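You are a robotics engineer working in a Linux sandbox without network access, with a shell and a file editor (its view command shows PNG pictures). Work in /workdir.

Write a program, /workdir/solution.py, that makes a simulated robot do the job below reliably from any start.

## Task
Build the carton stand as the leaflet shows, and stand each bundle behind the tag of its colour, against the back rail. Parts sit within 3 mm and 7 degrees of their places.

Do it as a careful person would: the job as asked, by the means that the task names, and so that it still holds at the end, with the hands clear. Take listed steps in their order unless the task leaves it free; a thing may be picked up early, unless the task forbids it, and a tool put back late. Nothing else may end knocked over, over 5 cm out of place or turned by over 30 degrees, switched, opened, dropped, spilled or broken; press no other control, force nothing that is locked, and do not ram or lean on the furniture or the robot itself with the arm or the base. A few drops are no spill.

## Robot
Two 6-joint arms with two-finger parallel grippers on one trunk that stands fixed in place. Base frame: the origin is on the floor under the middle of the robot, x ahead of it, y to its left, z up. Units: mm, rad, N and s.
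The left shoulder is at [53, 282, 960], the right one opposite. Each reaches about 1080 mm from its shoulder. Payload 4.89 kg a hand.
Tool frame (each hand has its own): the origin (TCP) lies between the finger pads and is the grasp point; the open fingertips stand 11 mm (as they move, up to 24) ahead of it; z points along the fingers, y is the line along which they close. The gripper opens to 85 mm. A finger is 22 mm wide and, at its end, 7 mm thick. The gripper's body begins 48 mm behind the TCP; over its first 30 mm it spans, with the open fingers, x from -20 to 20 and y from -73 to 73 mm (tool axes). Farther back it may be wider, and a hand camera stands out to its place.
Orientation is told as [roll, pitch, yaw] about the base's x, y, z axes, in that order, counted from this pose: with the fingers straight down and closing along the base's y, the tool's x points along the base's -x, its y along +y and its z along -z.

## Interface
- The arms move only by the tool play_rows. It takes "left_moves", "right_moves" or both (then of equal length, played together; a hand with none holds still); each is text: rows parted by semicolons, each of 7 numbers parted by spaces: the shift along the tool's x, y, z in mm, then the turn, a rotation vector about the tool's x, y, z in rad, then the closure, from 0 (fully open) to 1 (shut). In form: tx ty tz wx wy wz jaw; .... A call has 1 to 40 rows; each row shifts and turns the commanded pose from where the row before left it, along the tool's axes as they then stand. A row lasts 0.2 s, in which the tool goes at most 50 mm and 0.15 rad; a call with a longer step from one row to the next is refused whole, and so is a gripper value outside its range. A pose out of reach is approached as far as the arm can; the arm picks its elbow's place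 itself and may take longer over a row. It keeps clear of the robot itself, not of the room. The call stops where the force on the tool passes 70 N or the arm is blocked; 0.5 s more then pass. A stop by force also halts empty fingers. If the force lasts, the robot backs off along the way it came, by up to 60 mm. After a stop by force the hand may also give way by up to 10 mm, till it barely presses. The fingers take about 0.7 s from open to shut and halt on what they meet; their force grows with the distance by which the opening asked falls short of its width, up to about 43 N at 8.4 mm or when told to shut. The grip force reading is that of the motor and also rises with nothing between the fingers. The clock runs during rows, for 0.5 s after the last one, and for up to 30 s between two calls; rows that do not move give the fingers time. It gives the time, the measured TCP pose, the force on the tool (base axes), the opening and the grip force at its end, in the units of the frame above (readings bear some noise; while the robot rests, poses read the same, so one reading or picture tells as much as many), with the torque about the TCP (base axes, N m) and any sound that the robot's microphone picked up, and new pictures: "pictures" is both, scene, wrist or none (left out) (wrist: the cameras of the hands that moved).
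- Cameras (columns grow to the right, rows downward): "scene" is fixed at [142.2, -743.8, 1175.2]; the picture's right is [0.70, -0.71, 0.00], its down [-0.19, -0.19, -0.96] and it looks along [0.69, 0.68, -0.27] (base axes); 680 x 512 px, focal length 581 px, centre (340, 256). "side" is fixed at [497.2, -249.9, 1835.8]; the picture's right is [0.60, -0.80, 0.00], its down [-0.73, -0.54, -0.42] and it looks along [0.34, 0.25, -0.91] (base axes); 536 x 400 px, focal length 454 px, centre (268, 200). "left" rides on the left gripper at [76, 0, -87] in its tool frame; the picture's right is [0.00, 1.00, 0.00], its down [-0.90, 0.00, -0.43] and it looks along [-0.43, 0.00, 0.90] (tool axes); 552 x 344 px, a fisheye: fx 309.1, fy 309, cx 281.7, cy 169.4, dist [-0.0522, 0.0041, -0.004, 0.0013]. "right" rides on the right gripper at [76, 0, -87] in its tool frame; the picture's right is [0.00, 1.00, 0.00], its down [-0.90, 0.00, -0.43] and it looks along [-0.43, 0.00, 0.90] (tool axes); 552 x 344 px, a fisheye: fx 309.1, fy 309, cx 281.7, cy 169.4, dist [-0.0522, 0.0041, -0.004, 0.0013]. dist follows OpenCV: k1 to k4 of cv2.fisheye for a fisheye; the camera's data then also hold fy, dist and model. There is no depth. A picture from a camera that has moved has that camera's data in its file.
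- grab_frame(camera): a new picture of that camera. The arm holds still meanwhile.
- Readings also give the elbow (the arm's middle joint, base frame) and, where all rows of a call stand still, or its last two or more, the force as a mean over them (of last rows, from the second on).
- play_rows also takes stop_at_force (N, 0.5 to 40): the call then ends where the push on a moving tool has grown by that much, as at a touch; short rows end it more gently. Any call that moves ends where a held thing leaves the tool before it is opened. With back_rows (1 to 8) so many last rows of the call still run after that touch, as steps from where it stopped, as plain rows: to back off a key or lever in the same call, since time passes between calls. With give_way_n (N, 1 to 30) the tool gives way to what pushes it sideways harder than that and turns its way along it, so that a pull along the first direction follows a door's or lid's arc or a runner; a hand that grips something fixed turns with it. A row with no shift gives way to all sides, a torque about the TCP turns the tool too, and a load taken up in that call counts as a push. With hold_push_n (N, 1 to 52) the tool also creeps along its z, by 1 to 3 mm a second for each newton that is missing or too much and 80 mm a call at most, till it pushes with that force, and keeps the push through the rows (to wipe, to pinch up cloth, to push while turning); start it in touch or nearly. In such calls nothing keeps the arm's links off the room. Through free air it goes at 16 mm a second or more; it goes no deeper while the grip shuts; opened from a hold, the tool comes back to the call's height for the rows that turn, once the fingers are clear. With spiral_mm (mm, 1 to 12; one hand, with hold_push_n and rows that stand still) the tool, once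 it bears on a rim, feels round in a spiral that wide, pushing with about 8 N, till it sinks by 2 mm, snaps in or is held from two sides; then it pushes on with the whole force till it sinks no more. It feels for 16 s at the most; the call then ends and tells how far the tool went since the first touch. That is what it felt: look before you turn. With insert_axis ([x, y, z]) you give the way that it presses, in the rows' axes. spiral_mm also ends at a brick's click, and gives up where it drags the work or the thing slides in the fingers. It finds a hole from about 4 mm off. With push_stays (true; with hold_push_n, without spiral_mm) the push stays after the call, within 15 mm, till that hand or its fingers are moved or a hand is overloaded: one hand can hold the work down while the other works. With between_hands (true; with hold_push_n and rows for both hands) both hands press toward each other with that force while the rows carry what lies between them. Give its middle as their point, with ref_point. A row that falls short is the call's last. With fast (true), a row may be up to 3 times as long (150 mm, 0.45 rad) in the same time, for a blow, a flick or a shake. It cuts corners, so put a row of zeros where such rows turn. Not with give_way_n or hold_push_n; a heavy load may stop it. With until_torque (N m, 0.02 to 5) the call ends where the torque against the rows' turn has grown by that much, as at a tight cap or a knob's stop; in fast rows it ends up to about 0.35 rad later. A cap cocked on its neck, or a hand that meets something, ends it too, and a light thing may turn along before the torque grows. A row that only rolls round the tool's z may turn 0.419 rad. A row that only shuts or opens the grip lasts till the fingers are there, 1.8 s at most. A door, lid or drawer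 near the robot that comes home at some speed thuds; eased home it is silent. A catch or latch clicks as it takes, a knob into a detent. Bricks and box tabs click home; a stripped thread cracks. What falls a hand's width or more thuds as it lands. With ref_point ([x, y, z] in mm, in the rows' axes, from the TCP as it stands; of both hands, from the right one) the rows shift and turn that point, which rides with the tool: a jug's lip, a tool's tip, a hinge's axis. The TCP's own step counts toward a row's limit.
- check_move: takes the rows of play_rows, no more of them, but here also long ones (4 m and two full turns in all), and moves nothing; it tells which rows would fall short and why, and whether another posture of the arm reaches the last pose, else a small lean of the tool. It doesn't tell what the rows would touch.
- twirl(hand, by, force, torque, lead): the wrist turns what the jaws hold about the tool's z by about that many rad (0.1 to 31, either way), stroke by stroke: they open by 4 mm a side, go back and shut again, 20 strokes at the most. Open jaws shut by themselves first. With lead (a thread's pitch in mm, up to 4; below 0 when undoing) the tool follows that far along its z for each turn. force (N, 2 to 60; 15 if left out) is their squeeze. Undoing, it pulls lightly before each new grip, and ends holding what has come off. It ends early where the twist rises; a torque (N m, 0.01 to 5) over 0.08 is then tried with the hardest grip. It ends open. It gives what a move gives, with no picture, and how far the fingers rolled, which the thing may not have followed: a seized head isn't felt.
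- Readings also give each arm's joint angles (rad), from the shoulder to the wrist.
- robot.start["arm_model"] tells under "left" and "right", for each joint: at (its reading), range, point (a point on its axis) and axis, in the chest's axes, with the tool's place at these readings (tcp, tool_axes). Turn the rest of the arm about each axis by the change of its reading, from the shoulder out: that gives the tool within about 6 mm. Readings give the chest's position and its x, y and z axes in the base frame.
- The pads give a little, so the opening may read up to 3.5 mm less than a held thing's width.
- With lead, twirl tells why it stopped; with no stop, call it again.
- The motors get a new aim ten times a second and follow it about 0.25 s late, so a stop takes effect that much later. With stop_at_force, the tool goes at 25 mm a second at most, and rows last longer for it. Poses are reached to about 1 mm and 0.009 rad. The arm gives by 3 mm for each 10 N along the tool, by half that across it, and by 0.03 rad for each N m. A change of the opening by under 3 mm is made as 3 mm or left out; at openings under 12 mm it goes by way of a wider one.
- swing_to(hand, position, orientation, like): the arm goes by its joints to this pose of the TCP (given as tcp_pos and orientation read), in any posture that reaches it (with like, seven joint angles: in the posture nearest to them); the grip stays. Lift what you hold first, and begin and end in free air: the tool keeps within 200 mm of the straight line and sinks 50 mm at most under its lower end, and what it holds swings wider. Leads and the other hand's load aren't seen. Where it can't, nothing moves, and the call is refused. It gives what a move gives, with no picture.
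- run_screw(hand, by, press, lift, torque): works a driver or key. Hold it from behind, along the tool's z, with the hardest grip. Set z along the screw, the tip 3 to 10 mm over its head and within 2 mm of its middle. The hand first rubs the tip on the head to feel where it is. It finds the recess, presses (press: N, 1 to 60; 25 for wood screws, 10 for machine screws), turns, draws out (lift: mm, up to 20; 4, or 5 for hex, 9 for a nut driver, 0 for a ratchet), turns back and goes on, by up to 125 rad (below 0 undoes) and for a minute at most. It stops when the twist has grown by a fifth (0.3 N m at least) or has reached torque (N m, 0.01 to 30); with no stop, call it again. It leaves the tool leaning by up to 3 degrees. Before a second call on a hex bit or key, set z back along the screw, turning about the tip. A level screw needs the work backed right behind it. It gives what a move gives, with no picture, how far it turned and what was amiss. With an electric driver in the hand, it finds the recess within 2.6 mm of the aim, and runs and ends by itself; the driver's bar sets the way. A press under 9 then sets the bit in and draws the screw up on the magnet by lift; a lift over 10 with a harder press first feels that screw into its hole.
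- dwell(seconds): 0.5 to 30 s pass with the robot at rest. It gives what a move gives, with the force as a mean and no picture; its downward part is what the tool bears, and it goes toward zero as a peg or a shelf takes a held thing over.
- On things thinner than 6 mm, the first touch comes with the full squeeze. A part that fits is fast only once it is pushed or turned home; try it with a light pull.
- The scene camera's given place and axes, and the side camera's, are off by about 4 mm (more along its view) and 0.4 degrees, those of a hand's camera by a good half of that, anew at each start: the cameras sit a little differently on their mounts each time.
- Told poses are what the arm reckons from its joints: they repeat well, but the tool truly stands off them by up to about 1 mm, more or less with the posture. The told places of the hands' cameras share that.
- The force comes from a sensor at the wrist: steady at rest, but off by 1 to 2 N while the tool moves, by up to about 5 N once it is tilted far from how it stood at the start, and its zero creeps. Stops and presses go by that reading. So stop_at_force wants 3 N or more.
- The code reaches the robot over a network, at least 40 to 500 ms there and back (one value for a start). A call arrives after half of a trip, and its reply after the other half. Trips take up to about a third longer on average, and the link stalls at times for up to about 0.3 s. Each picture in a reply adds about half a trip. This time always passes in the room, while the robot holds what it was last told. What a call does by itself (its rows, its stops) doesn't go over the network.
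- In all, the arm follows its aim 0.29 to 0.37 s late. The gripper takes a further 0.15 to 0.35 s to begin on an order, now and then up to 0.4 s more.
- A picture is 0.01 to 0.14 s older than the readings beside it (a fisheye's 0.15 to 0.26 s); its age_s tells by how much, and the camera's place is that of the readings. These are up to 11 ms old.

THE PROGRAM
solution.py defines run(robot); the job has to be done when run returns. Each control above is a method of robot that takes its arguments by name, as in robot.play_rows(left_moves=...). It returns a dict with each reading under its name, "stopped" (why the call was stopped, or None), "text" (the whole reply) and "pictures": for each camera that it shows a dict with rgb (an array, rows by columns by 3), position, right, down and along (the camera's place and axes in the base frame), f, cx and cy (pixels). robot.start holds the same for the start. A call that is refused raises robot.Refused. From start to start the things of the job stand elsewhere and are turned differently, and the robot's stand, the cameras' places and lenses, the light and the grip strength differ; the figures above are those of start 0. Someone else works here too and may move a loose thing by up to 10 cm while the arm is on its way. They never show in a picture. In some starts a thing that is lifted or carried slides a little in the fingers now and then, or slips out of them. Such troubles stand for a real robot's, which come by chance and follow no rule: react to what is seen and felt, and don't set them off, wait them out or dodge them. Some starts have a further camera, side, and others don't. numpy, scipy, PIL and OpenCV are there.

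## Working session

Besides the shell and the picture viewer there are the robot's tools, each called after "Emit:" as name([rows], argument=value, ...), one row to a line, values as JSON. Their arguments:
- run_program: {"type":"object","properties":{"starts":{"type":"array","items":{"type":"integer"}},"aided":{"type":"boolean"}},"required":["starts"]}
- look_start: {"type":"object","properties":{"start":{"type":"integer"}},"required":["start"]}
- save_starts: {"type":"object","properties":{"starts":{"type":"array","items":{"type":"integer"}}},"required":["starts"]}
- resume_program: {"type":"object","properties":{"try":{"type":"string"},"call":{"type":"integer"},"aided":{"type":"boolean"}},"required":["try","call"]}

Start 0 reads:
clock: 0.0
left_tcp_pos: [641.8, 257.3, 1095.0]
left_orientation: [-0.002, -0.002, 0.0]
left_contact_force: [0.0, 0.0, 0.0]
left_torque: [0.0, 0.0, 0.0]
left_finger_gap: 85.3
left_grip_force: 0.1
left_joint angles: [0.049, 0.234, 0.0, 1.431, 1.667, 1.569, 0.049]
left_elbow: [158.0, 408.0, 1373.0]
right_tcp_pos: [571.8, -226.6, 1084.1]
right_orientation: [-0.002, 0.0, 0.0]
right_contact_force: [0.0, 0.0, 0.0]
right_torque: [0.0, 0.0, 0.0]
right_finger_gap: 85.3
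right_grip_force: 0.1
right_joint angles: [0.115, 0.101, 0.0, 1.614, 1.716, 1.573, 0.115]
right_elbow: [101.9, -408.0, 1383.1]
chest position: [0.0, 0.1, 960.0]
chest axes: [[1.0, -0.0002, 0.0], [0.0002, 1.0, 0.0], [0.0, 0.0, 1.0]]
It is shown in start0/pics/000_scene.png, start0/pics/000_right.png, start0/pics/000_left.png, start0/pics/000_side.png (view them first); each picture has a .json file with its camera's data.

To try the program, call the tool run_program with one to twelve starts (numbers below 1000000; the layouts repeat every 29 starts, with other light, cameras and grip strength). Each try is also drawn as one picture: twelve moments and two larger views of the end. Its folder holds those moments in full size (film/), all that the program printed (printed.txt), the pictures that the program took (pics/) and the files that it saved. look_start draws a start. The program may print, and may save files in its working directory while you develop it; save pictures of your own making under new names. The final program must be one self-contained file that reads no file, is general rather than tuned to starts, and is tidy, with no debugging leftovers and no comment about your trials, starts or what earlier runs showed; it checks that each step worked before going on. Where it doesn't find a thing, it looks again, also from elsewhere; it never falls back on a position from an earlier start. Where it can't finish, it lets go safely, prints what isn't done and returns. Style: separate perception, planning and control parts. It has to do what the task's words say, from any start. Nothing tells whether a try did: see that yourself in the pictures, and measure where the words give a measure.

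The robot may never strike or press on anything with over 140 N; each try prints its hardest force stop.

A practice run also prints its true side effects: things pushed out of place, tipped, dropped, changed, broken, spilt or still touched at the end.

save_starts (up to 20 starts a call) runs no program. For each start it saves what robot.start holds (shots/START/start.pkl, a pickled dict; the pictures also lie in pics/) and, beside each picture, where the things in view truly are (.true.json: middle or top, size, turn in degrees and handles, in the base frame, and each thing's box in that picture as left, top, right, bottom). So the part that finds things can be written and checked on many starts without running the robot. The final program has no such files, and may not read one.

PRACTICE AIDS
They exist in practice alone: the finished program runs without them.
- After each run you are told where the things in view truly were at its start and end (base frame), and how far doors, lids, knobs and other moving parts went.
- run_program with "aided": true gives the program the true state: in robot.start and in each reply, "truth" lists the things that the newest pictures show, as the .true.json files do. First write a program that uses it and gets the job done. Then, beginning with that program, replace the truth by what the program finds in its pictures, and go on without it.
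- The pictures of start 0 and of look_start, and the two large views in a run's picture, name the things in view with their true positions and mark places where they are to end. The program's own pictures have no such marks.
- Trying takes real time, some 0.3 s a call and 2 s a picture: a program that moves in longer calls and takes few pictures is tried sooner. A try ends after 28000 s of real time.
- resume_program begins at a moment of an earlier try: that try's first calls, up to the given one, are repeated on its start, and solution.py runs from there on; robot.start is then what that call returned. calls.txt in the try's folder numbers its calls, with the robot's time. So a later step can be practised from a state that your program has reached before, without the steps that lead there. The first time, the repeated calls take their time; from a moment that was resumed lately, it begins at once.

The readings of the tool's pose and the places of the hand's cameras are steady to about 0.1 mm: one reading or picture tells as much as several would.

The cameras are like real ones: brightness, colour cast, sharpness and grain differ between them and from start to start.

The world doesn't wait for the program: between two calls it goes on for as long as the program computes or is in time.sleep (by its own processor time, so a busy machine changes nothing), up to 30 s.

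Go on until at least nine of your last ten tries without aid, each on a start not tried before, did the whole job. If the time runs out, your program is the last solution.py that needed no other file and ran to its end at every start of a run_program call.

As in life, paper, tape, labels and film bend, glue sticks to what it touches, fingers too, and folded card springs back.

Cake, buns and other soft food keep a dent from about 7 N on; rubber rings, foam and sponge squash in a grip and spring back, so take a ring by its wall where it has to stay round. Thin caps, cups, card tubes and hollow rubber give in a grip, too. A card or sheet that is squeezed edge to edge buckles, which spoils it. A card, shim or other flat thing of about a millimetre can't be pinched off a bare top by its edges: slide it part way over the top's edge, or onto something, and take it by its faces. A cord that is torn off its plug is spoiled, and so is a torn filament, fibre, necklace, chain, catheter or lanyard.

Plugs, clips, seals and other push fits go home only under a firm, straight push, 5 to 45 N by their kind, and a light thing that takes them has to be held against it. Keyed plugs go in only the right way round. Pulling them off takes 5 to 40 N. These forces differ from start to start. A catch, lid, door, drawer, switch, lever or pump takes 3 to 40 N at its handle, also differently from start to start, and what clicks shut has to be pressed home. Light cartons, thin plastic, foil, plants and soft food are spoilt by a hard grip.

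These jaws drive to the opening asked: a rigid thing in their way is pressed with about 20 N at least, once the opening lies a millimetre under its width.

```bash
cd /workdir; ls -laR . | head -60; cat start0/pics/*.json
```

```text
.:
total 16
drwxr-xr-x  4 agent agent 4096 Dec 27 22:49 .
drwxr-xr-x 22 root  root  4096 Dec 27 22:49 ..
drwxr-xr-x  2 agent agent 4096 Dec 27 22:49 pics
drwxr-xr-x  3 agent agent 4096 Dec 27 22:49 start0

./pics:
total 8
drwxr-xr-x 2 agent agent 4096 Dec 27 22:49 .
drwxr-xr-x 4 agent agent 4096 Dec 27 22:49 ..

./start0:
total 12
drwxr-xr-x 3 agent agent 4096 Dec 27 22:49 .
drwxr-xr-x 4 agent agent 4096 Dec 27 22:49 ..
drwxr-xr-x 2 agent agent 4096 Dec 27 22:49 pics

./start0/pics:
total 1344
drwxr-xr-x 2 agent agent   4096 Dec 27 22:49 .
drwxr-xr-x 3 agent agent   4096 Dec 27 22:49 ..
-rw-r--r-- 1 agent agent    270 Jan  1  1970 000_left.json
-rw-r--r-- 1 agent agent 297231 Jan  1  1970 000_left.png
-rw-r--r-- 1 agent agent    271 Jan  1  1970 000_right.json
-rw-r--r-- 1 agent agent 248629 Jan  1  1970 000_right.png
-rw-r--r-- 1 agent agent    196 Jan  1  1970 000_scene.json
-rw-r--r-- 1 agent agent 431984 Jan  1  1970 000_scene.png
-rw-r--r-- 1 agent agent    196 Jan  1  1970 000_side.json
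-rw-r--r-- 1 agent agent 365566 Jan  1  1970 000_side.png
{"position": [566.0, 257.0, 1182.8], "right": [0.0005, 1.0, -0.0009], "down": [0.9017, -0.0001, 0.4324], "along": [0.4324, -0.001, -0.9017], "f": 309.1, "cx": 281.7, "cy": 169.4, "fy": 309.0, "dist": [-0.0522, 0.0041, -0.004, 0.0013], "model": "fisheye", "age_s": 0.213}{"position": [496.5, -226.6, 1171.1], "right": [0.0009, 1.0, 0.0002], "down": [0.9025, -0.0009, 0.4305], "along": [0.4305, -0.0002, -0.9025], "f": 309.1, "cx": 281.7, "cy": 169.4, "fy": 309.0, "dist": [-0.0522, 0.0041, -0.004, 0.0013], "model": "fisheye", "age_s": 0.204}{"position": [142.2, -743.8, 1175.2], "right": [0.7011, -0.713, 0.0], "down": [-0.1894, -0.1862, -0.9641], "along": [0.6874, 0.6759, -0.2656], "f": 581.2, "cx": 340.0, "cy": 256.0, "age_s": 0.045}{"position": [497.2, -249.9, 1835.8], "right": [0.5977, -0.8018, 0.0], "down": [-0.7282, -0.5428, -0.4185], "along": [0.3356, 0.2501, -0.9082], "f": 453.6, "cx": 268.0, "cy": 200.0, "age_s": 0.04}
```

View /workdir/start0/pics/000_scene.png

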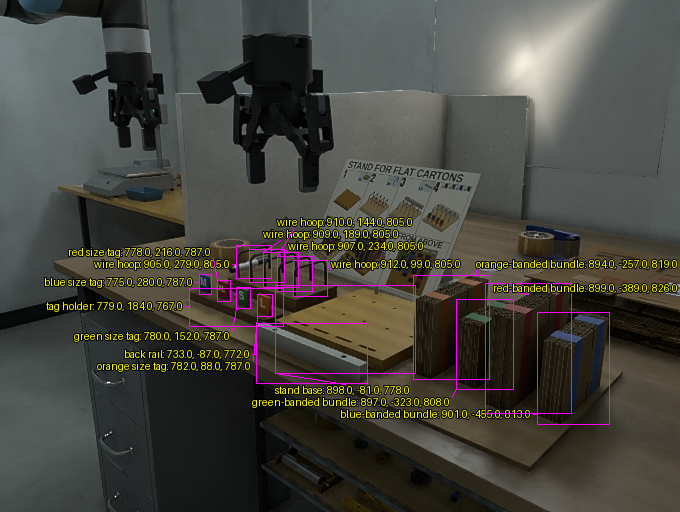

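View /workdir/start0/pics/000_side.png

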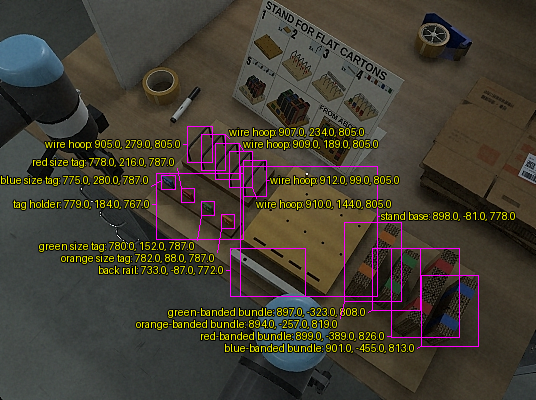

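View /workdir/start0/pics/000_left.png

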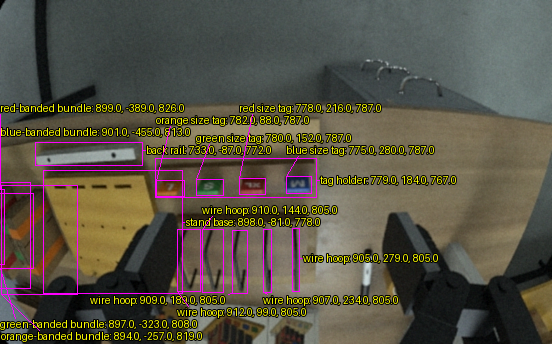

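View /workdir/start0/pics/000_right.png

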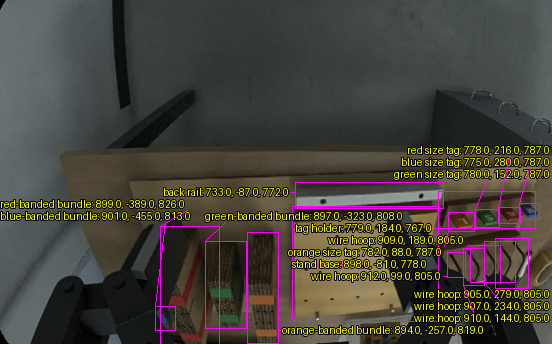

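Emit:
save_starts(starts=[0,1,2,3,4,5,6,7,8,9,10,11,12,13,14,15,16,17,18,19])

```text
shots/0: start.pkl, pics/000_scene.true.json, pics/000_right.true.json, pics/000_left.true.json, pics/000_side.true.json
shots/1: start.pkl, pics/000_scene.true.json, pics/000_right.true.json, pics/000_left.true.json, pics/000_side.true.json
shots/2: start.pkl, pics/000_scene.true.json, pics/000_right.true.json, pics/000_left.true.json, pics/000_side.true.json
shots/3: start.pkl, pics/000_scene.true.json, pics/000_right.true.json, pics/000_left.true.json, pics/000_side.true.json
shots/4: start.pkl, pics/000_scene.true.json, pics/000_right.true.json, pics/000_left.true.json, pics/000_side.true.json
shots/5: start.pkl, pics/000_scene.true.json, pics/000_right.true.json, pics/000_left.true.json, pics/000_side.true.json
shots/6: start.pkl, pics/000_scene.true.json, pics/000_right.true.json, pics/000_left.true.json, pics/000_side.true.json
shots/7: start.pkl, pics/000_scene.true.json, pics/000_right.true.json, pics/000_left.true.json, pics/000_side.true.json
shots/8: start.pkl, pics/000_scene.true.json, pics/000_right.true.json, pics/000_left.true.json, pics/000_side.true.json
shots/9: start.pkl, pics/000_scene.true.json, pics/000_right.true.json, pics/000_left.true.json, pics/000_side.true.json
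shots/10: start.pkl, pics/000_scene.true.json, pics/000_right.true.json, pics/000_left.true.json, pics/000_side.true.json
shots/11: start.pkl, pics/000_scene.true.json, pics/000_right.true.json, pics/000_left.true.json, pics/000_side.true.json
shots/12: start.pkl, pics/000_scene.true.json, pics/000_right.true.json, pics/000_left.true.json, pics/000_side.true.json
shots/13: start.pkl, pics/000_scene.true.json, pics/000_right.true.json, pics/000_left.true.json, pics/000_side.true.json
shots/14: start.pkl, pics/000_scene.true.json, pics/000_right.true.json, pics/000_left.true.json, pics/000_side.true.json
shots/15: start.pkl, pics/000_scene.true.json, pics/000_right.true.json, pics/000_left.true.json, pics/000_side.true.json
shots/16: start.pkl, pics/000_scene.true.json, pics/000_right.true.json, pics/000_left.true.json, pics/000_side.true.json
shots/17: start.pkl, pics/000_scene.true.json, pics/000_right.true.json, pics/000_left.true.json, pics/000_side.true.json
shots/18: start.pkl, pics/000_scene.true.json, pics/000_right.true.json, pics/000_left.true.json, pics/000_side.true.json
shots/19: start.pkl, pics/000_scene.true.json, pics/000_right.true.json, pics/000_left.true.json, pics/000_side.true.json
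```

Emit:
look_start(start=1)

```text
clock: 0.0
left_tcp_pos: [618.1, 301.3, 1097.0]
left_orientation: [0.0, 0.0, 0.0]
left_contact_force: [0.0, 0.0, 0.0]
left_torque: [0.0, 0.0, 0.0]
left_finger_gap: 85.2
left_grip_force: 0.1
left_joint angles: [-0.028, 0.154, 0.0, 1.522, 1.674, 1.571, -0.028]
left_elbow: [124.9, 415.1, 1379.9]
right_tcp_pos: [616.4, -238.9, 1041.4]
right_orientation: [0.0, 0.0, 0.002]
right_contact_force: [0.0, 0.0, 0.0]
right_torque: [0.0, 0.0, 0.0]
right_finger_gap: 85.2
right_grip_force: 0.1
right_joint angles: [0.084, 0.209, 0.0, 1.599, 1.808, 1.571, 0.082]
right_elbow: [147.3, -406.0, 1375.9]
chest position: [0.2, -0.0, 960.0]
chest axes: [[1.0, 0.0, 0.0], [0.0, 1.0, 0.0], [0.0, 0.0, 1.0]]
pictures: runs/002_start1/pics/000_scene.png, runs/002_start1/pics/000_right.png, runs/002_start1/pics/000_left.png, runs/002_start1/pics/000_side.png
```

```bash
cd /workdir; ls shots/0 shots/0/pics; cat shots/0/pics/000_side.true.json; echo; python3 -c "
import pickle
d=pickle.load(open('shots/0/start.pkl','rb'))
for k,v in d.items():
    if k=='pictures':
        for c,p in v.items(): print(c,{a:(b.shape if hasattr(b,'shape') and b.ndim>1 else b) for a,b in p.items()})
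    else: print(k,':',v)
"; nproc; free -g; python3 -c "import cv2,scipy,numpy;print(cv2.__version__,scipy.__version__,numpy.__version__)"; python3 --version; pip list 2>/dev/null
```

```text
shots/0:
pics
start.pkl

shots/0/pics:
000_left.json
000_left.png
000_left.true.json
000_right.json
000_right.png
000_right.true.json
000_scene.json
000_scene.png
000_scene.true.json
000_side.json
000_side.png
000_side.true.json
{"time_s": 0.0, "things": [{"name": "stand base", "centre": [898.0, -81.0, 778.0], "size": [250.0, 250.0, 40.0], "yaw": -88.0, "tilt": 0, "foot_top_z": [758.0, 798.0], "box": [240, 166, 377, 296]}, {"name": "wire hoop", "centre": [905.0, 279.0, 805.0], "size": [6.0, 98.0, 86.0], "yaw": -88.0, "tilt": 0, "foot_top_z": [762.0, 848.0], "box": [187, 126, 212, 162]}, {"name": "wire hoop", "centre": [907.0, 234.0, 805.0], "size": [6.0, 98.0, 86.0], "yaw": -88.0, "tilt": 0, "foot_top_z": [762.0, 848.0], "box": [201, 134, 225, 170]}, {"name": "wire hoop", "centre": [909.0, 189.0, 805.0], "size": [6.0, 98.0, 86.0], "yaw": -88.0, "tilt": 0, "foot_top_z": [762.0, 848.0], "box": [215, 143, 239, 179]}, {"name": "wire hoop", "centre": [910.0, 144.0, 805.0], "size": [6.0, 98.0, 86.0], "yaw": -88.0, "tilt": 0, "foot_top_z": [762.0, 848.0], "box": [229, 151, 252, 187]}, {"name": "wire hoop", "centre": [912.0, 99.0, 805.0], "size": [6.0, 98.0, 86.0], "yaw": -88.0, "tilt": 0, "foot_top_z": [762.0, 848.0], "box": [243, 160, 266, 196]}, {"name": "back rail", "centre": [733.0, -87.0, 772.0], "size": [240.0, 18.0, 28.0], "yaw": -88.0, "tilt": 0, "foot_top_z": [758.0, 786.0], "box": [230, 248, 305, 296]}, {"name": "green size tag", "centre": [780.0, 152.0, 787.0], "size": [34.0, 6.0, 50.0], "yaw": -88.0, "tilt": 0, "foot_top_z": [762.0, 812.0], "box": [201, 201, 214, 215]}, {"name":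 "green-banded bundle", "centre": [897.0, -323.0, 808.0], "size": [34.0, 125.0, 100.0], "yaw": -88.0, "tilt": 0, "foot_top_z": [758.0, 858.0], "box": [372, 248, 420, 310]}, {"name": "blue size tag", "centre": [775.0, 280.0, 787.0], "size": [34.0, 6.0, 50.0], "yaw": -88.0, "tilt": 0, "foot_top_z": [762.0, 812.0], "box": [161, 175, 175, 189]}, {"name": "blue-banded bundle", "centre": [901.0, -455.0, 813.0], "size": [34.0, 145.0, 110.0], "yaw": -88.0, "tilt": 0, "foot_top_z": [758.0, 868.0], "box": [421, 275, 478, 346]}, {"name": "orange size tag", "centre": [782.0, 88.0, 787.0], "size": [34.0, 6.0, 50.0], "yaw": -88.0, "tilt": 0, "foot_top_z": [762.0, 812.0], "box": [221, 214, 234, 228]}, {"name": "orange-banded bundle", "centre": [894.0, -257.0, 819.0], "size": [34.0, 165.0, 122.0], "yaw": -88.0, "tilt": 0, "foot_top_z": [758.0, 880.0], "box": [344, 222, 401, 301]}, {"name": "red size tag", "centre": [778.0, 216.0, 787.0], "size": [34.0, 6.0, 50.0], "yaw": -88.0, "tilt": 0, "foot_top_z": [762.0, 812.0], "box": [181, 188, 194, 202]}, {"name": "red-banded bundle", "centre": [899.0, -389.0, 826.0], "size": [34.0, 185.0, 136.0], "yaw": -88.0, "tilt": 0, "foot_top_z": [758.0, 894.0], "box": [391, 248, 459, 337]}, {"name": "tag holder", "centre": [779.0, 184.0, 767.0], "size": [246.0, 48.0, 18.0], "yaw": -88.0, "tilt": 0, "foot_top_z": [758.0, 776.0], "box": [156, 173, 243, 239]}]}
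stopped : None
text : clock: 0.0
left_tcp_pos: [641.8, 257.3, 1095.0]
left_orientation: [-0.002, -0.002, 0.0]
left_contact_force: [0.0, 0.0, 0.0]
left_torque: [0.0, 0.0, 0.0]
left_finger_gap: 85.3
left_grip_force: 0.1
left_joint angles: [0.049, 0.234, 0.0, 1.431, 1.667, 1.569, 0.049]
left_elbow: [158.0, 408.0, 1373.0]
right_tcp_pos: [571.8, -226.6, 1084.1]
right_orientation: [-0.002, 0.0, 0.0]
right_contact_force: [0.0, 0.0, 0.0]
right_torque: [0.0, 0.0, 0.0]
right_finger_gap: 85.3
right_grip_force: 0.1
right_joint angles: [0.115, 0.101, 0.0, 1.614, 1.716, 1.573, 0.115]
right_elbow: [101.9, -408.0, 1383.1]
chest position: [0.0, 0.1, 960.0]
chest axes: [[1.0, -0.0002, 0.0], [0.0002, 1.0, 0.0], [0.0, 0.0, 1.0]]
clock : 0.0
left_tcp_pos : [641.8, 257.3, 1095.0]
left_orientation : [-0.002, -0.002, 0.0]
left_contact_force : [0.0, 0.0, 0.0]
left_torque : [0.0, 0.0, 0.0]
left_finger_gap : 85.3
left_grip_force : 0.1
left_joint angles : [0.049, 0.234, 0.0, 1.431, 1.667, 1.569, 0.049]
left_elbow : [158.0, 408.0, 1373.0]
right_tcp_pos : [571.8, -226.6, 1084.1]
right_orientation : [-0.002, 0.0, 0.0]
right_contact_force : [0.0, 0.0, 0.0]
right_torque : [0.0, 0.0, 0.0]
right_finger_gap : 85.3
right_grip_force : 0.1
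right_joint angles : [0.115, 0.101, 0.0, 1.614, 1.716, 1.573, 0.115]
right_elbow : [101.9, -408.0, 1383.1]
chest position : [0.0, 0.1, 960.0]
chest axes : [[1.0, -0.0002, 0.0], [0.0002, 1.0, 0.0], [0.0, 0.0, 1.0]]
scene {'position': array([ 142.2, -743.8, 1175.2]), 'right': array([ 0.7011, -0.713 ,  0.    ]), 'down': array([-0.1894, -0.1862, -0.9641]), 'along': array([ 0.6874,  0.6759, -0.2656]), 'f': 581.2, 'cx': 340.0, 'cy': 256.0, 'age_s': 0.045, 'rgb': (512, 680, 3)}
right {'position': array([ 496.5, -226.6, 1171.1]), 'right': array([9.e-04, 1.e+00, 2.e-04]), 'down': array([ 9.025e-01, -9.000e-04,  4.305e-01]), 'along': array([ 4.305e-01, -2.000e-04, -9.025e-01]), 'f': 309.1, 'cx': 281.7, 'cy': 169.4, 'fy': 309.0, 'dist': array([-0.0522,  0.0041, -0.004 ,  0.0013]), 'model': 'fisheye', 'age_s': 0.204, 'rgb': (344, 552, 3)}
left {'position': array([ 566. ,  257. , 1182.8]), 'right': array([ 5.e-04,  1.e+00, -9.e-04]), 'down': array([ 9.017e-01, -1.000e-04,  4.324e-01]), 'along': array([ 0.4324, -0.001 , -0.9017]), 'f': 309.1, 'cx': 281.7, 'cy': 169.4, 'fy': 309.0, 'dist': array([-0.0522,  0.0041, -0.004 ,  0.0013]), 'model': 'fisheye', 'age_s': 0.213, 'rgb': (344, 552, 3)}
side {'position': array([ 497.2, -249.9, 1835.8]), 'right': array([ 0.5977, -0.8018,  0.    ]), 'down': array([-0.7282, -0.5428, -0.4185]), 'along': array([ 0.3356,  0.2501, -0.9082]), 'f': 453.6, 'cx': 268.0, 'cy': 200.0, 'age_s': 0.04, 'rgb': (400, 536, 3)}
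arm_model : {'left': {'at': [0.04835, 0.23318, 0.0, 1.43117, 1.66627, 1.56888, 0.048], 'range': [[-2.96706, 2.96706], [-1.65806, 1.95477], [0.0, 0.0], [0.03491, 2.86234], [-1.15192, 4.76475], [-2.96706, 2.96706], [-3.05433, 3.05433]], 'point': [[60.0, 420.0, 0.0], [53.3, 282.2, 0.0], [53.3, 282.2, 0.0], [157.8, 408.3, 413.5], [547.6, 389.4, 376.9], [541.5, 262.6, 376.9], [641.5, 257.5, 277.0]], 'axis': [[0.0, 0.0, -1.0], [0.0483, 0.9988, 0.0], [0.0, 0.0, 0.0], [0.0483, 0.9988, 0.0], [-0.0483, -0.9988, 0.0], [0.9988, -0.0483, 0.0019], [-0.0018, 0.002, 1.0]], 'slides': [False, False, False, False, False, False, False], 'tcp': [641.8, 257.2, 135.0], 'tool_axes': [[-1.0, 0.0003, -0.0018], [0.0003, 1.0, -0.002], [0.0018, -0.002, -1.0]]}, 'right': {'at': [0.11467, 0.10088, 0.0, 1.61443, 1.71496, 1.57167, 0.11502], 'range': [[-2.96706, 2.96706], [-1.65806, 1.95477], [0.0, 0.0], [0.03491, 2.86234], [-1.15192, 4.76475], [-2.96706, 2.96706], [-3.05433, 3.05433]], 'point': [[60.0, -420.0, 0.0], [44.2, -282.9, 0.0], [44.2, -282.9, 0.0], [101.7, -408.2, 422.8], [487.1, -363.8, 366.4], [472.6, -237.6, 366.4], [571.9, -226.3, 266.4]], 'axis': [[0.0, 0.0, 1.0], [-0.1144, 0.9934, 0.0], [0.0, 0.0, 0.0], [-0.1144, 0.9934, 0.0], [0.1144, -0.9934, 0.0], [-0.9934, -0.1144, 0.0004], [-0.0003, -0.001, -1.0]], 'slides': [False, False, False, False, False, False, False], 'tcp': [571.8, -226.4, 124.3], 'tool_axes': [[-1.0, 0.0004, 0.0003], [0.0004, 1.0, -0.001], [-0.0003, -0.001, -1.0]]}}
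2
               total        used        free      shared  buff/cache   available
Mem:               3           0           3           0           0           3
Swap:              0           0           0
4.12.0 1.16.1 2.3.5
Python 3.13.15
```

View /workdir/runs/002_start1/pics/000_scene.png

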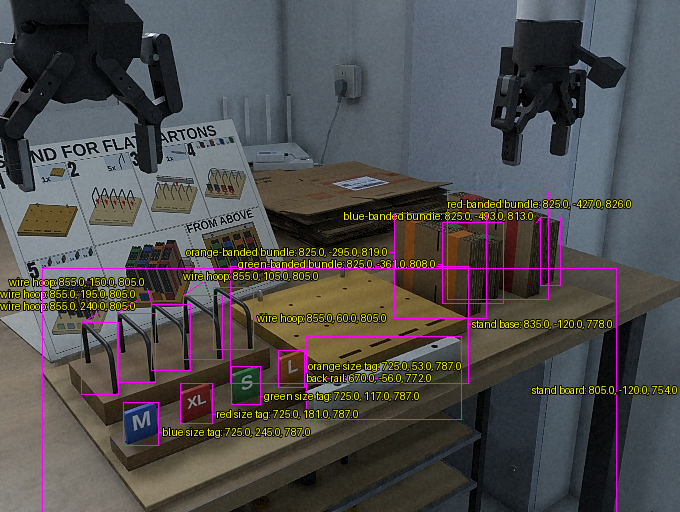

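View /workdir/runs/002_start1/pics/000_side.png

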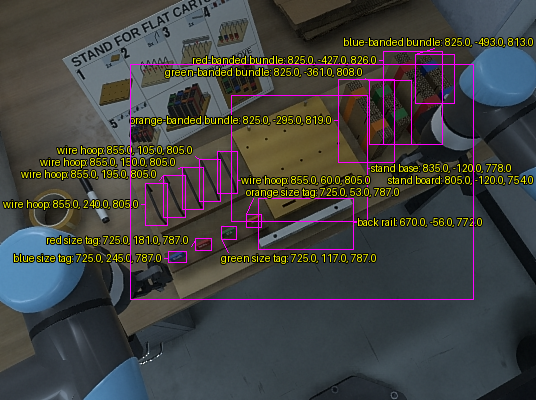

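Emit:
save_starts(starts=[20,21,22,23,24,25,26,27,28])

```text
shots/20: start.pkl, pics/000_scene.true.json, pics/000_right.true.json, pics/000_left.true.json, pics/000_side.true.json
shots/21: start.pkl, pics/000_scene.true.json, pics/000_right.true.json, pics/000_left.true.json, pics/000_side.true.json
shots/22: start.pkl, pics/000_scene.true.json, pics/000_right.true.json, pics/000_left.true.json, pics/000_side.true.json
shots/23: start.pkl, pics/000_scene.true.json, pics/000_right.true.json, pics/000_left.true.json, pics/000_side.true.json
shots/24: start.pkl, pics/000_scene.true.json, pics/000_right.true.json, pics/000_left.true.json, pics/000_side.true.json
shots/25: start.pkl, pics/000_scene.true.json, pics/000_right.true.json, pics/000_left.true.json, pics/000_side.true.json
shots/26: start.pkl, pics/000_scene.true.json, pics/000_right.true.json, pics/000_left.true.json, pics/000_side.true.json
shots/27: start.pkl, pics/000_scene.true.json, pics/000_right.true.json, pics/000_left.true.json, pics/000_side.true.json
shots/28: start.pkl, pics/000_scene.true.json, pics/000_right.true.json, pics/000_left.true.json, pics/000_side.true.json
```

```bash
cd /workdir; mkdir -p dev; cat > dev/truths.py <<'E'
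import json,glob,pickle,numpy as np
def truth(s):
    T={}
    for f in sorted(glob.glob(f'/workdir/shots/{s}/pics/*.true.json')):
        for t in json.load(open(f))['things']:
            T[(t['name'],tuple(t['centre']))]=t
    return list(T.values())
if __name__=='__main__':
  for s in range(29):
    try: d=pickle.load(open(f'/workdir/shots/{s}/start.pkl','rb'))
    except: continue
    T=truth(s)
    b=[t for t in T if t['name']=='stand base'][0]
    print('== start',s,list(d['pictures']),'base',b['centre'],b['yaw'],b['size'],'L',d['left_tcp_pos'],'R',d['right_tcp_pos'], 'scene',d['pictures']['scene']['position'])
    a=np.radians(b['yaw']+90);R=np.array([[np.cos(a),np.sin(a)],[-np.sin(a),np.cos(a)]])
    o=[]
    for t in sorted(T,key=lambda t:(t['name'].split()[-1],t['centre'][1])):
        if t is b: continue
        p=R@(np.array(t['centre'][:2])-b['centre'][:2])
        o.append(f"{t['name'][:6]}{t['name'].split()[-1][:3]}({p[0]:.0f},{p[1]:.0f},{t['yaw']-b['yaw']:.0f})")
    print('   ',' '.join(o))
E
python3 dev/truths.py
```

```text
== start 0 ['scene', 'right', 'left', 'side'] base [898.0, -81.0, 778.0] -88.0 [250.0, 250.0, 40.0] L [641.8, 257.3, 1095.0] R [571.8, -226.6, 1084.1] scene [ 142.2 -743.8 1175.2]
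    blue-bbun(-10,-374,0) red-babun(-10,-308,0) green-bun(-9,-242,0) orangebun(-10,-176,0) tag hohol(-110,269,0) wire hhoo(20,179,0) wire hhoo(20,224,0) wire hhoo(20,269,0) wire hhoo(20,314,0) wire hhoo(20,360,0) back rrai(-165,-0,0) orangetag(-110,173,0) green tag(-110,237,0) red sitag(-110,301,0) blue stag(-110,365,0)
== start 1 ['scene', 'right', 'left', 'side'] base [835.0, -120.0, 778.0] -90.0 [250.0, 250.0, 40.0] L [618.1, 301.3, 1097.0] R [616.4, -238.9, 1041.4] scene [  95.1  471.5 1220.5]
    stand boa(-30,0,0) blue-bbun(-10,-373,0) red-babun(-10,-307,0) green-bun(-10,-241,0) orangebun(-10,-175,0) wire hhoo(20,180,0) wire hhoo(20,225,0) wire hhoo(20,270,0) wire hhoo(20,315,0) wire hhoo(20,360,0) back rrai(-165,64,-1) orangetag(-110,173,0) green tag(-110,237,0) red sitag(-110,301,0) blue stag(-110,365,0)
== start 2 ['scene', 'right', 'left', 'side'] base [849.0, -88.0, 778.0] -90.0 [250.0, 250.0, 40.0] L [636.0, 215.7, 1020.7] R [604.7, -323.7, 1092.3] scene [ 379.   640.5 1159.1]
    blue-bbun(-11,-373,0) red-babun(-11,-307,0) green-bun(-25,-255,183) orangebun(-11,-175,0) tag hohol(-110,269,0) wire hhoo(20,180,0) wire hhoo(20,225,0) wire hhoo(20,270,0) wire hhoo(20,315,0) wire hhoo(20,360,0) back rrai(-165,0,0) orangetag(-110,173,0) green tag(-110,237,0) red sitag(-110,301,0) blue stag(-110,365,0)
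== start 3 ['scene', 'right', 'left', 'side'] base [801.0, -32.0, 778.0] -89.0 [250.0, 250.0, 40.0] L [659.5, 348.9, 1089.3] R [532.5, -175.0, 1071.9] scene [ 161.1  594.1 1302.7]
    blue-bbun(-14,-373,0) red-babun(-13,-307,0) green-bun(-12,-241,0) orangebun(-12,-175,0) tag hohol(-108,270,0) wire hhoo(21,181,0) wire hhoo(21,226,0) wire hhoo(22,271,0) wire hhoo(22,316,0) wire hhoo(22,361,0) back rrai(-165,2,0) orangetag(-109,174,0) green tag(-109,238,0) red sitag(-108,302,0) blue stag(-108,366,0)
== start 4 ['scene', 'right', 'left', 'side'] base [893.0, -82.0, 778.0] -89.0 [250.0, 250.0, 40.0] L [534.5, 170.2, 1074.7] R [518.9, -210.8, 1088.7] scene [ 352.   684.9 1225.6]
    blue-bbun(-9,-373,0) red-babun(-8,-307,0) green-bun(-9,-241,0) orangebun(-9,-175,0) tag hohol(-110,269,0) wire hhoo(19,181,0) wire hhoo(19,226,0) wire hhoo(19,271,0) wire hhoo(19,316,0) wire hhoo(19,361,0) back rrai(-165,-0,0) orangetag(-110,173,0) green tag(-111,237,0) red sitag(-111,301,0) blue stag(-112,365,0)
== start 5 ['scene', 'right', 'left', 'side'] base [835.0, -70.0, 778.0] -90.0 [250.0, 250.0, 40.0] L [585.7, 292.7, 1048.6] R [563.9, -194.3, 1049.5] scene [ 295.9  701.6 1116.5]
    blue-bbun(-10,-373,0) red-babun(-10,-307,0) green-bun(-10,-241,0) orangebun(-10,-175,0) tag hohol(-110,269,0) wire hhoo(20,180,0) wire hhoo(20,225,0) wire hhoo(20,270,0) wire hhoo(20,315,0) wire hhoo(20,360,0) back rrai(-165,0,0) orangetag(-110,173,0) green tag(-110,237,0) red sitag(-110,301,0) blue stag(-110,365,0)
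== start 6 ['scene', 'right', 'left', 'side'] base [785.0, -70.0, 778.0] -90.0 [250.0, 250.0, 40.0] L [506.4, 240.7, 1075.7] R [543.1, -288.7, 1100.1] scene [  68.  -736.6 1082. ]
    blue-bbun(-10,-373,0) red-babun(-10,-307,0) green-bun(-10,-241,0) orangebun(-10,-175,0) tag hohol(-110,269,0) wire hhoo(20,180,0) wire hhoo(20,225,0) wire hhoo(20,270,0) wire hhoo(20,315,0) wire hhoo(20,360,0) back rrai(-165,0,0) orangetag(-110,173,0) green tag(-110,237,0) red sitag(-110,301,0) blue stag(-110,365,0)
== start 7 ['scene', 'right', 'left', 'side'] base [804.0, 26.0, 778.0] -88.0 [250.0, 250.0, 40.0] L [625.3, 418.5, 1106.7] R [583.3, -132.4, 1086.8] scene [ 109.   653.6 1282.2]
    blue-bbun(-11,-373,0) red-babun(-11,-307,0) green-bun(-10,-242,0) orangebun(-10,-176,0) tag hohol(-110,269,0) wire hhoo(20,179,0) wire hhoo(20,224,0) wire hhoo(20,269,0) wire hhoo(21,314,0) wire hhoo(21,360,0) back rrai(-165,-0,0) orangetag(-110,173,0) green tag(-110,237,0) red sitag(-110,301,0) blue stag(-109,365,0)
== start 8 ['scene', 'right', 'left', 'side'] base [894.0, -127.0, 778.0] -90.0 [250.0, 250.0, 40.0] L [522.8, 202.2, 1001.8] R [596.9, -338.3, 1100.3] scene [ 309.1  930.6 1445. ]
    blue-bbun(-8,-373,0) red-babun(-9,-307,0) green-bun(-9,-241,0) orangebun(-9,-175,0) tag hohol(-111,269,0) wire hhoo(20,180,0) wire hhoo(19,225,0) wire hhoo(19,270,0) wire hhoo(19,315,0) wire hhoo(19,360,0) back rrai(-165,0,0) orangetag(-110,173,0) green tag(-111,237,0) red sitag(-111,301,0) blue stag(-111,365,0)
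== start 9 ['scene', 'right', 'left', 'side'] base [811.0, -70.0, 778.0] -3.0 [250.0, 250.0, 40.0] L [563.0, 239.0, 1058.2] R [532.2, -176.1, 1032.2] scene [  84.1 1014.7 1217.9]
    blue-bbun(-374,16,-87) red-babun(-308,20,-87) green-bun(-243,23,-87) orangebun(-177,27,-87) tag hohol(262,150,-87) wire hhoo(179,15,-87) wire hhoo(224,18,-87) wire hhoo(269,20,-87) wire hhoo(314,22,-87) wire hhoo(359,25,-87) back rrai(-10,191,-87) orangetag(166,145,-87) green tag(230,148,-87) red sitag(293,152,-87) blue stag(357,155,-87)
== start 10 ['scene', 'right', 'left', 'side'] base [835.0, -20.0, 778.0] -90.0 [250.0, 250.0, 40.0] L [664.0, 347.1, 1010.8] R [649.0, -285.0, 1109.2] scene [ 221.1 -698.3 1192.7]
    blue-bbun(-10,-373,0) red-babun(-10,-307,0) green-bun(-10,-241,0) orangebun(-10,-175,0) tag hohol(-110,269,0) wire hhoo(20,180,0) wire hhoo(20,225,0) wire hhoo(20,270,0) wire hhoo(20,315,0) wire hhoo(20,360,0) back rrai(-165,0,0) orangetag(-110,173,0) green tag(-110,237,0) red sitag(-110,301,0) blue stag(-110,365,0)
== start 11 ['scene', 'right', 'left', 'side'] base [885.0, -120.0, 778.0] -90.0 [250.0, 250.0, 40.0] L [531.0, 179.4, 1094.6] R [613.5, -327.3, 1046.2] scene [ 150.9 -778.3 1074.6]
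    blue-bbun(-10,-373,0) red-babun(-10,-307,0) green-bun(-10,-241,0) orangebun(-10,-175,0) tag hohol(-110,269,0) wire hhoo(20,180,0) wire hhoo(20,225,0) wire hhoo(20,270,0) wire hhoo(20,315,0) wire hhoo(20,360,0) back rrai(-165,0,0) orangetag(-110,173,0) green tag(-110,237,0) red sitag(-110,301,0) blue stag(-110,365,0)
== start 12 ['scene', 'right', 'left', 'side'] base [853.0, -138.0, 778.0] -88.0 [250.0, 250.0, 40.0] L [605.2, 217.7, 1052.6] R [370.7, -640.6, 1018.7] scene [ 227.3  666.  1151.5]
    blue-bbun(-11,-373,0) red-babun(-11,-307,0) green-bun(-10,-241,0) orangebun(-10,-175,0) tag hohol(-110,269,0) wire hhoo(20,180,0) wire hhoo(20,225,0) wire hhoo(20,270,0) wire hhoo(20,315,0) wire hhoo(20,361,0) back rrai(-165,1,0) orangetag(-110,173,0) green tag(-110,237,0) red sitag(-110,301,0) blue stag(-110,365,0)
== start 13 ['scene', 'right', 'left', 'side'] base [870.0, 17.0, 778.0] 1.0 [250.0, 250.0, 40.0] L [664.2, 443.2, 1084.5] R [573.7, -208.9, 1098.9] scene [  48.8 -541.1 1149.6]
    blue-bbun(-359,51,-91) red-babun(-293,50,-91) green-bun(-227,49,-91) orangebun(-161,48,-91) tag hohol(284,140,-91) wire hhoo(193,12,-91) wire hhoo(238,11,-91) wire hhoo(283,10,-91) wire hhoo(328,9,-91) wire hhoo(373,8,-91) back rrai(16,200,-91) orangetag(189,142,-91) green tag(252,141,-91) red sitag(316,139,-91) blue stag(380,138,-91)
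== start 14 ['scene', 'right', 'left', 'side'] base [840.0, -27.0, 778.0] -90.0 [250.0, 250.0, 40.0] L [607.1, 365.3, 1068.8] R [540.9, -147.0, 1080.6] scene [-218.   709.7 1183.6]
    blue-bbun(-17,-372,-1) red-babun(-8,-307,0) green-bun(-9,-241,0) orangebun(-9,-175,0) tag hohol(-111,268,0) wire hhoo(20,180,0) wire hhoo(19,225,0) wire hhoo(19,270,0) wire hhoo(19,315,0) wire hhoo(19,360,0) back rrai(-165,-1,0) orangetag(-110,172,0) green tag(-111,236,0) red sitag(-111,300,0) blue stag(-111,364,0)
== start 15 ['scene', 'right', 'left', 'side'] base [847.0, -27.0, 778.0] -90.0 [250.0, 250.0, 40.0] L [629.6, 303.9, 1002.8] R [535.5, -164.6, 1083.2] scene [  97.5 -645.9 1150.7]
    blue-bbun(-11,-373,0) red-babun(-11,-307,0) green-bun(-11,-241,0) orangebun(-10,-175,0) tag hohol(-110,269,0) wire hhoo(20,180,0) wire hhoo(20,225,0) wire hhoo(20,270,0) wire hhoo(20,315,0) wire hhoo(21,360,0) back rrai(-165,0,0) orangetag(-110,173,0) green tag(-110,237,0) red sitag(-110,301,0) blue stag(-109,365,0)
== start 16 ['scene', 'right', 'left', 'side'] base [850.0, -180.0, 778.0] -89.0 [250.0, 250.0, 40.0] L [687.0, 214.1, 1030.1] R [596.7, -323.0, 1006.6] scene [ 273.7  954.7 1233.1]
    blue-bbun(-11,-373,0) red-babun(-10,-307,0) green-bun(-10,-241,0) orangebun(-10,-175,0) tag hohol(-110,269,0) wire hhoo(20,180,0) wire hhoo(20,225,0) wire hhoo(20,270,0) wire hhoo(20,315,0) wire hhoo(20,360,0) back rrai(-165,-0,0) orangetag(-110,173,0) green tag(-110,237,0) red sitag(-110,301,0) blue stag(-110,365,0)
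== start 17 ['scene', 'right', 'left', 'side'] base [885.0, -20.0, 778.0] -90.0 [250.0, 250.0, 40.0] L [586.6, 313.4, 1055.3] R [523.4, -199.6, 1086.0] scene [ 176.5  567.8 1156.9]
    blue-bbun(-10,-373,0) red-babun(-10,-307,0) green-bun(-10,-241,0) orangebun(-10,-175,0) tag hohol(-110,269,0) wire hhoo(20,180,0) wire hhoo(20,225,0) wire hhoo(20,270,0) wire hhoo(20,315,0) wire hhoo(20,360,0) back rrai(-165,0,0) orangetag(-110,173,0) green tag(-110,237,0) red sitag(-110,301,0) blue stag(-110,365,0)
== start 18 ['scene', 'right', 'left', 'side'] base [842.0, -181.0, 778.0] -91.0 [250.0, 250.0, 40.0] L [549.5, 112.4, 1036.1] R [638.7, -453.6, 1075.4] scene [  48.  -718.4 1219.6]
    blue-bbun(-10,-373,0) red-babun(-11,-307,0) green-bun(-11,-241,0) orangebun(-10,-175,0) tag hohol(-110,269,0) wire hhoo(20,179,0) wire hhoo(20,224,0) wire hhoo(20,269,0) wire hhoo(20,314,0) wire hhoo(20,359,0) back rrai(-165,0,0) orangetag(-110,173,0) green tag(-110,237,0) red sitag(-110,301,0) blue stag(-110,365,0)
== start 19 ['scene', 'right', 'left', 'side'] base [835.0, -20.0, 778.0] -90.0 [250.0, 250.0, 40.0] L [519.7, 211.2, 1036.0] R [564.9, -230.6, 1107.6] scene [ 159.7  659.6 1250.9]
    blue-bbun(-17,-392,22) red-babun(-10,-307,0) green-bun(-10,-241,0) orangebun(-10,-175,0) tag hohol(-110,269,0) wire hhoo(20,180,0) wire hhoo(20,225,0) wire hhoo(20,270,0) wire hhoo(20,315,0) wire hhoo(20,360,0) back rrai(-165,0,0) orangetag(-110,173,0) green tag(-110,237,0) red sitag(-110,301,0) blue stag(-110,365,0)
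== start 20 ['scene', 'right', 'left', 'side'] base [785.0, -180.0, 778.0] -90.0 [250.0, 250.0, 40.0] L [543.9, 137.1, 1091.1] R [597.3, -387.5, 1070.7] scene [ 211.4  533.3 1195. ]
    blue-bbun(-7,-373,0) red-babun(-8,-307,0) green-bun(-8,-241,0) orangebun(-9,-175,0) tag hohol(-112,268,0) wire hhoo(19,180,0) wire hhoo(18,225,0) wire hhoo(18,270,0) wire hhoo(18,315,0) wire hhoo(17,360,0) back rrai(-165,-1,0) orangetag(-111,172,0) green tag(-112,236,0) red sitag(-112,300,0) blue stag(-113,364,0)
== start 21 ['scene', 'right', 'left', 'side'] base [801.0, -80.0, 778.0] -89.0 [250.0, 250.0, 40.0] L [612.9, 294.9, 1019.0] R [698.5, -248.6, 1012.5] scene [-203.2 1227.5 1392.6]
    blue-bbun(-11,-373,0) red-babun(-10,-307,0) green-bun(-10,-241,0) orangebun(-10,-175,0) tag hohol(-109,269,0) wire hhoo(20,180,0) wire hhoo(21,225,0) wire hhoo(21,270,0) wire hhoo(20,315,0) wire hhoo(21,360,0) back rrai(-167,77,177) orangetag(-109,173,0) green tag(-109,237,0) red sitag(-109,301,0) blue stag(-109,365,0)
== start 22 ['scene', 'right', 'left', 'side'] base [901.0, -136.0, 778.0] -89.0 [250.0, 250.0, 40.0] L [523.6, 200.1, 1087.4] R [566.5, -277.2, 1006.1] scene [ 469.2  640.8 1287.4]
    stand boa(-30,-0,0) blue-bbun(-9,-373,0) red-babun(-9,-307,0) green-bun(-9,-241,0) orangebun(-10,-175,0) wire hhoo(19,180,0) wire hhoo(19,225,0) wire hhoo(19,270,0) wire hhoo(18,315,0) wire hhoo(18,360,0) back rrai(-165,-1,0) orangetag(-111,173,0) green tag(-111,237,0) red sitag(-111,301,0) blue stag(-112,365,0)
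== start 23 ['scene', 'right', 'left', 'side'] base [885.0, -20.0, 778.0] -90.0 [250.0, 250.0, 40.0] L [619.1, 284.9, 1047.7] R [579.1, -139.8, 1002.7] scene [-191.3 1293.2 1302.8]
    blue-bbun(-14,-390,208) red-babun(-10,-307,0) green-bun(-10,-241,0) orangebun(-10,-175,0) tag hohol(-110,269,0) wire hhoo(20,180,0) wire hhoo(20,225,0) wire hhoo(20,270,0) wire hhoo(20,315,0) wire hhoo(20,360,0) back rrai(-165,0,0) orangetag(-110,173,0) green tag(-110,237,0) red sitag(-110,301,0) blue stag(-110,365,0)
== start 24 ['scene', 'right', 'left', 'side'] base [857.0, 28.0, 778.0] -88.0 [250.0, 250.0, 40.0] L [497.3, 257.6, 1106.0] R [549.3, -111.5, 1023.7] scene [  81.1 -593.9 1101.6]
    stand boa(-30,0,0) blue-bbun(-9,-373,0) red-babun(-9,-307,0) green-bun(-9,-241,0) orangebun(-9,-175,0) wire hhoo(19,180,0) wire hhoo(19,225,0) wire hhoo(19,270,0) wire hhoo(19,316,0) wire hhoo(19,360,0) back rrai(-165,-0,0) orangetag(-111,173,0) green tag(-111,237,0) red sitag(-112,301,0) blue stag(-111,364,0)
== start 25 ['scene', 'right', 'left', 'side'] base [785.0, -70.0, 778.0] -90.0 [250.0, 250.0, 40.0] L [682.3, 248.2, 1004.9] R [693.0, -334.3, 1011.6] scene [-145.8  810.5 1274.7]
    blue-bbun(-10,-373,0) red-babun(-10,-307,0) green-bun(-10,-241,0) orangebun(-10,-175,0) tag hohol(-110,269,0) wire hhoo(20,180,0) wire hhoo(20,225,0) wire hhoo(20,270,0) wire hhoo(20,315,0) wire hhoo(20,360,0) back rrai(-165,0,0) orangetag(-110,173,0) green tag(-110,237,0) red sitag(-110,301,0) blue stag(-110,365,0)
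== start 26 ['scene', 'right', 'left', 'side'] base [855.0, -38.0, 778.0] -88.0 [250.0, 250.0, 40.0] L [505.3, 242.7, 1074.1] R [634.0, -285.7, 1100.5] scene [ 140.   610.2 1157.9]
    blue-bbun(-9,-373,0) red-babun(-10,-307,0) green-bun(-9,-241,0) orangebun(-10,-175,0) tag hohol(-111,269,0) wire hhoo(19,180,0) wire hhoo(19,225,0) wire hhoo(18,271,0) wire hhoo(19,316,0) wire hhoo(19,361,0) back rrai(-165,-0,0) orangetag(-111,173,0) green tag(-111,237,0) red sitag(-112,301,0) blue stag(-111,365,0)
== start 27 ['scene', 'right', 'left', 'side'] base [885.0, -20.0, 778.0] -90.0 [250.0, 250.0, 40.0] L [522.1, 203.7, 1089.3] R [641.1, -259.0, 1086.0] scene [ 141.  1036.1 1259.3]
    blue-bbun(-10,-373,0) red-babun(-10,-307,0) green-bun(-10,-241,0) orangebun(-10,-175,0) tag hohol(-110,269,0) wire hhoo(20,180,0) wire hhoo(20,225,0) wire hhoo(20,270,0) wire hhoo(20,315,0) wire hhoo(20,360,0) back rrai(-165,0,0) orangetag(-110,173,0) green tag(-110,237,0) red sitag(-110,301,0) blue stag(-110,365,0)
== start 28 ['scene', 'right', 'left', 'side'] base [889.0, -69.0, 778.0] -90.0 [250.0, 250.0, 40.0] L [531.8, 175.5, 1109.5] R [573.2, -253.6, 1018.4] scene [ 387.7  715.  1151.4]
    blue-bbun(-7,-373,0) red-babun(-8,-307,0) green-bun(-8,-241,0) orangebun(-9,-175,0) tag hohol(-112,268,0) wire hhoo(19,180,0) wire hhoo(18,225,0) wire hhoo(18,270,0) wire hhoo(18,315,0) wire hhoo(17,360,0) back rrai(-165,-2,0) orangetag(-111,172,0) green tag(-112,236,0) red sitag(-112,300,0) blue stag(-113,364,0)
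```

```bash
cd /workdir; cat > dev/sheet.py <<'E'
import sys,cv2,numpy as np
def sheet(files,out,cols=3,scale=1.0,labels=None,gamma=1.0):
    ims=[cv2.imread(f) for f in files]
    ims=[cv2.resize(i,None,fx=scale,fy=scale,interpolation=cv2.INTER_CUBIC if scale>1 else cv2.INTER_AREA) for i in ims]
    h=max(i.shape[0] for i in ims);w=max(i.shape[1] for i in ims)
    rows=(len(ims)+cols-1)//cols
    S=np.zeros((rows*h,cols*w,3),np.uint8)
    for k,i in enumerate(ims):
        if gamma!=1: i=(255*(i/255.)**gamma).astype(np.uint8)
        cv2.putText(i,labels[k] if labels else files[k][-30:],(4,14),0,0.45,(0,255,255),1)
        S[k//cols*h:k//cols*h+i.shape[0],k%cols*w:k%cols*w+i.shape[1]]=i
    cv2.imwrite(out,S)
if __name__=='__main__':
    sheet(sys.argv[4:],sys.argv[1],int(sys.argv[2]),float(sys.argv[3]),gamma=0.8)
E
python3 dev/sheet.py dev/a.png 3 1 shots/{2,9,13,19,21,23}/pics/000_side.png; python3 dev/sheet.py dev/b.png 2 1 shots/{2,9,13,22}/pics/000_scene.png
```

```text
(no output)
```

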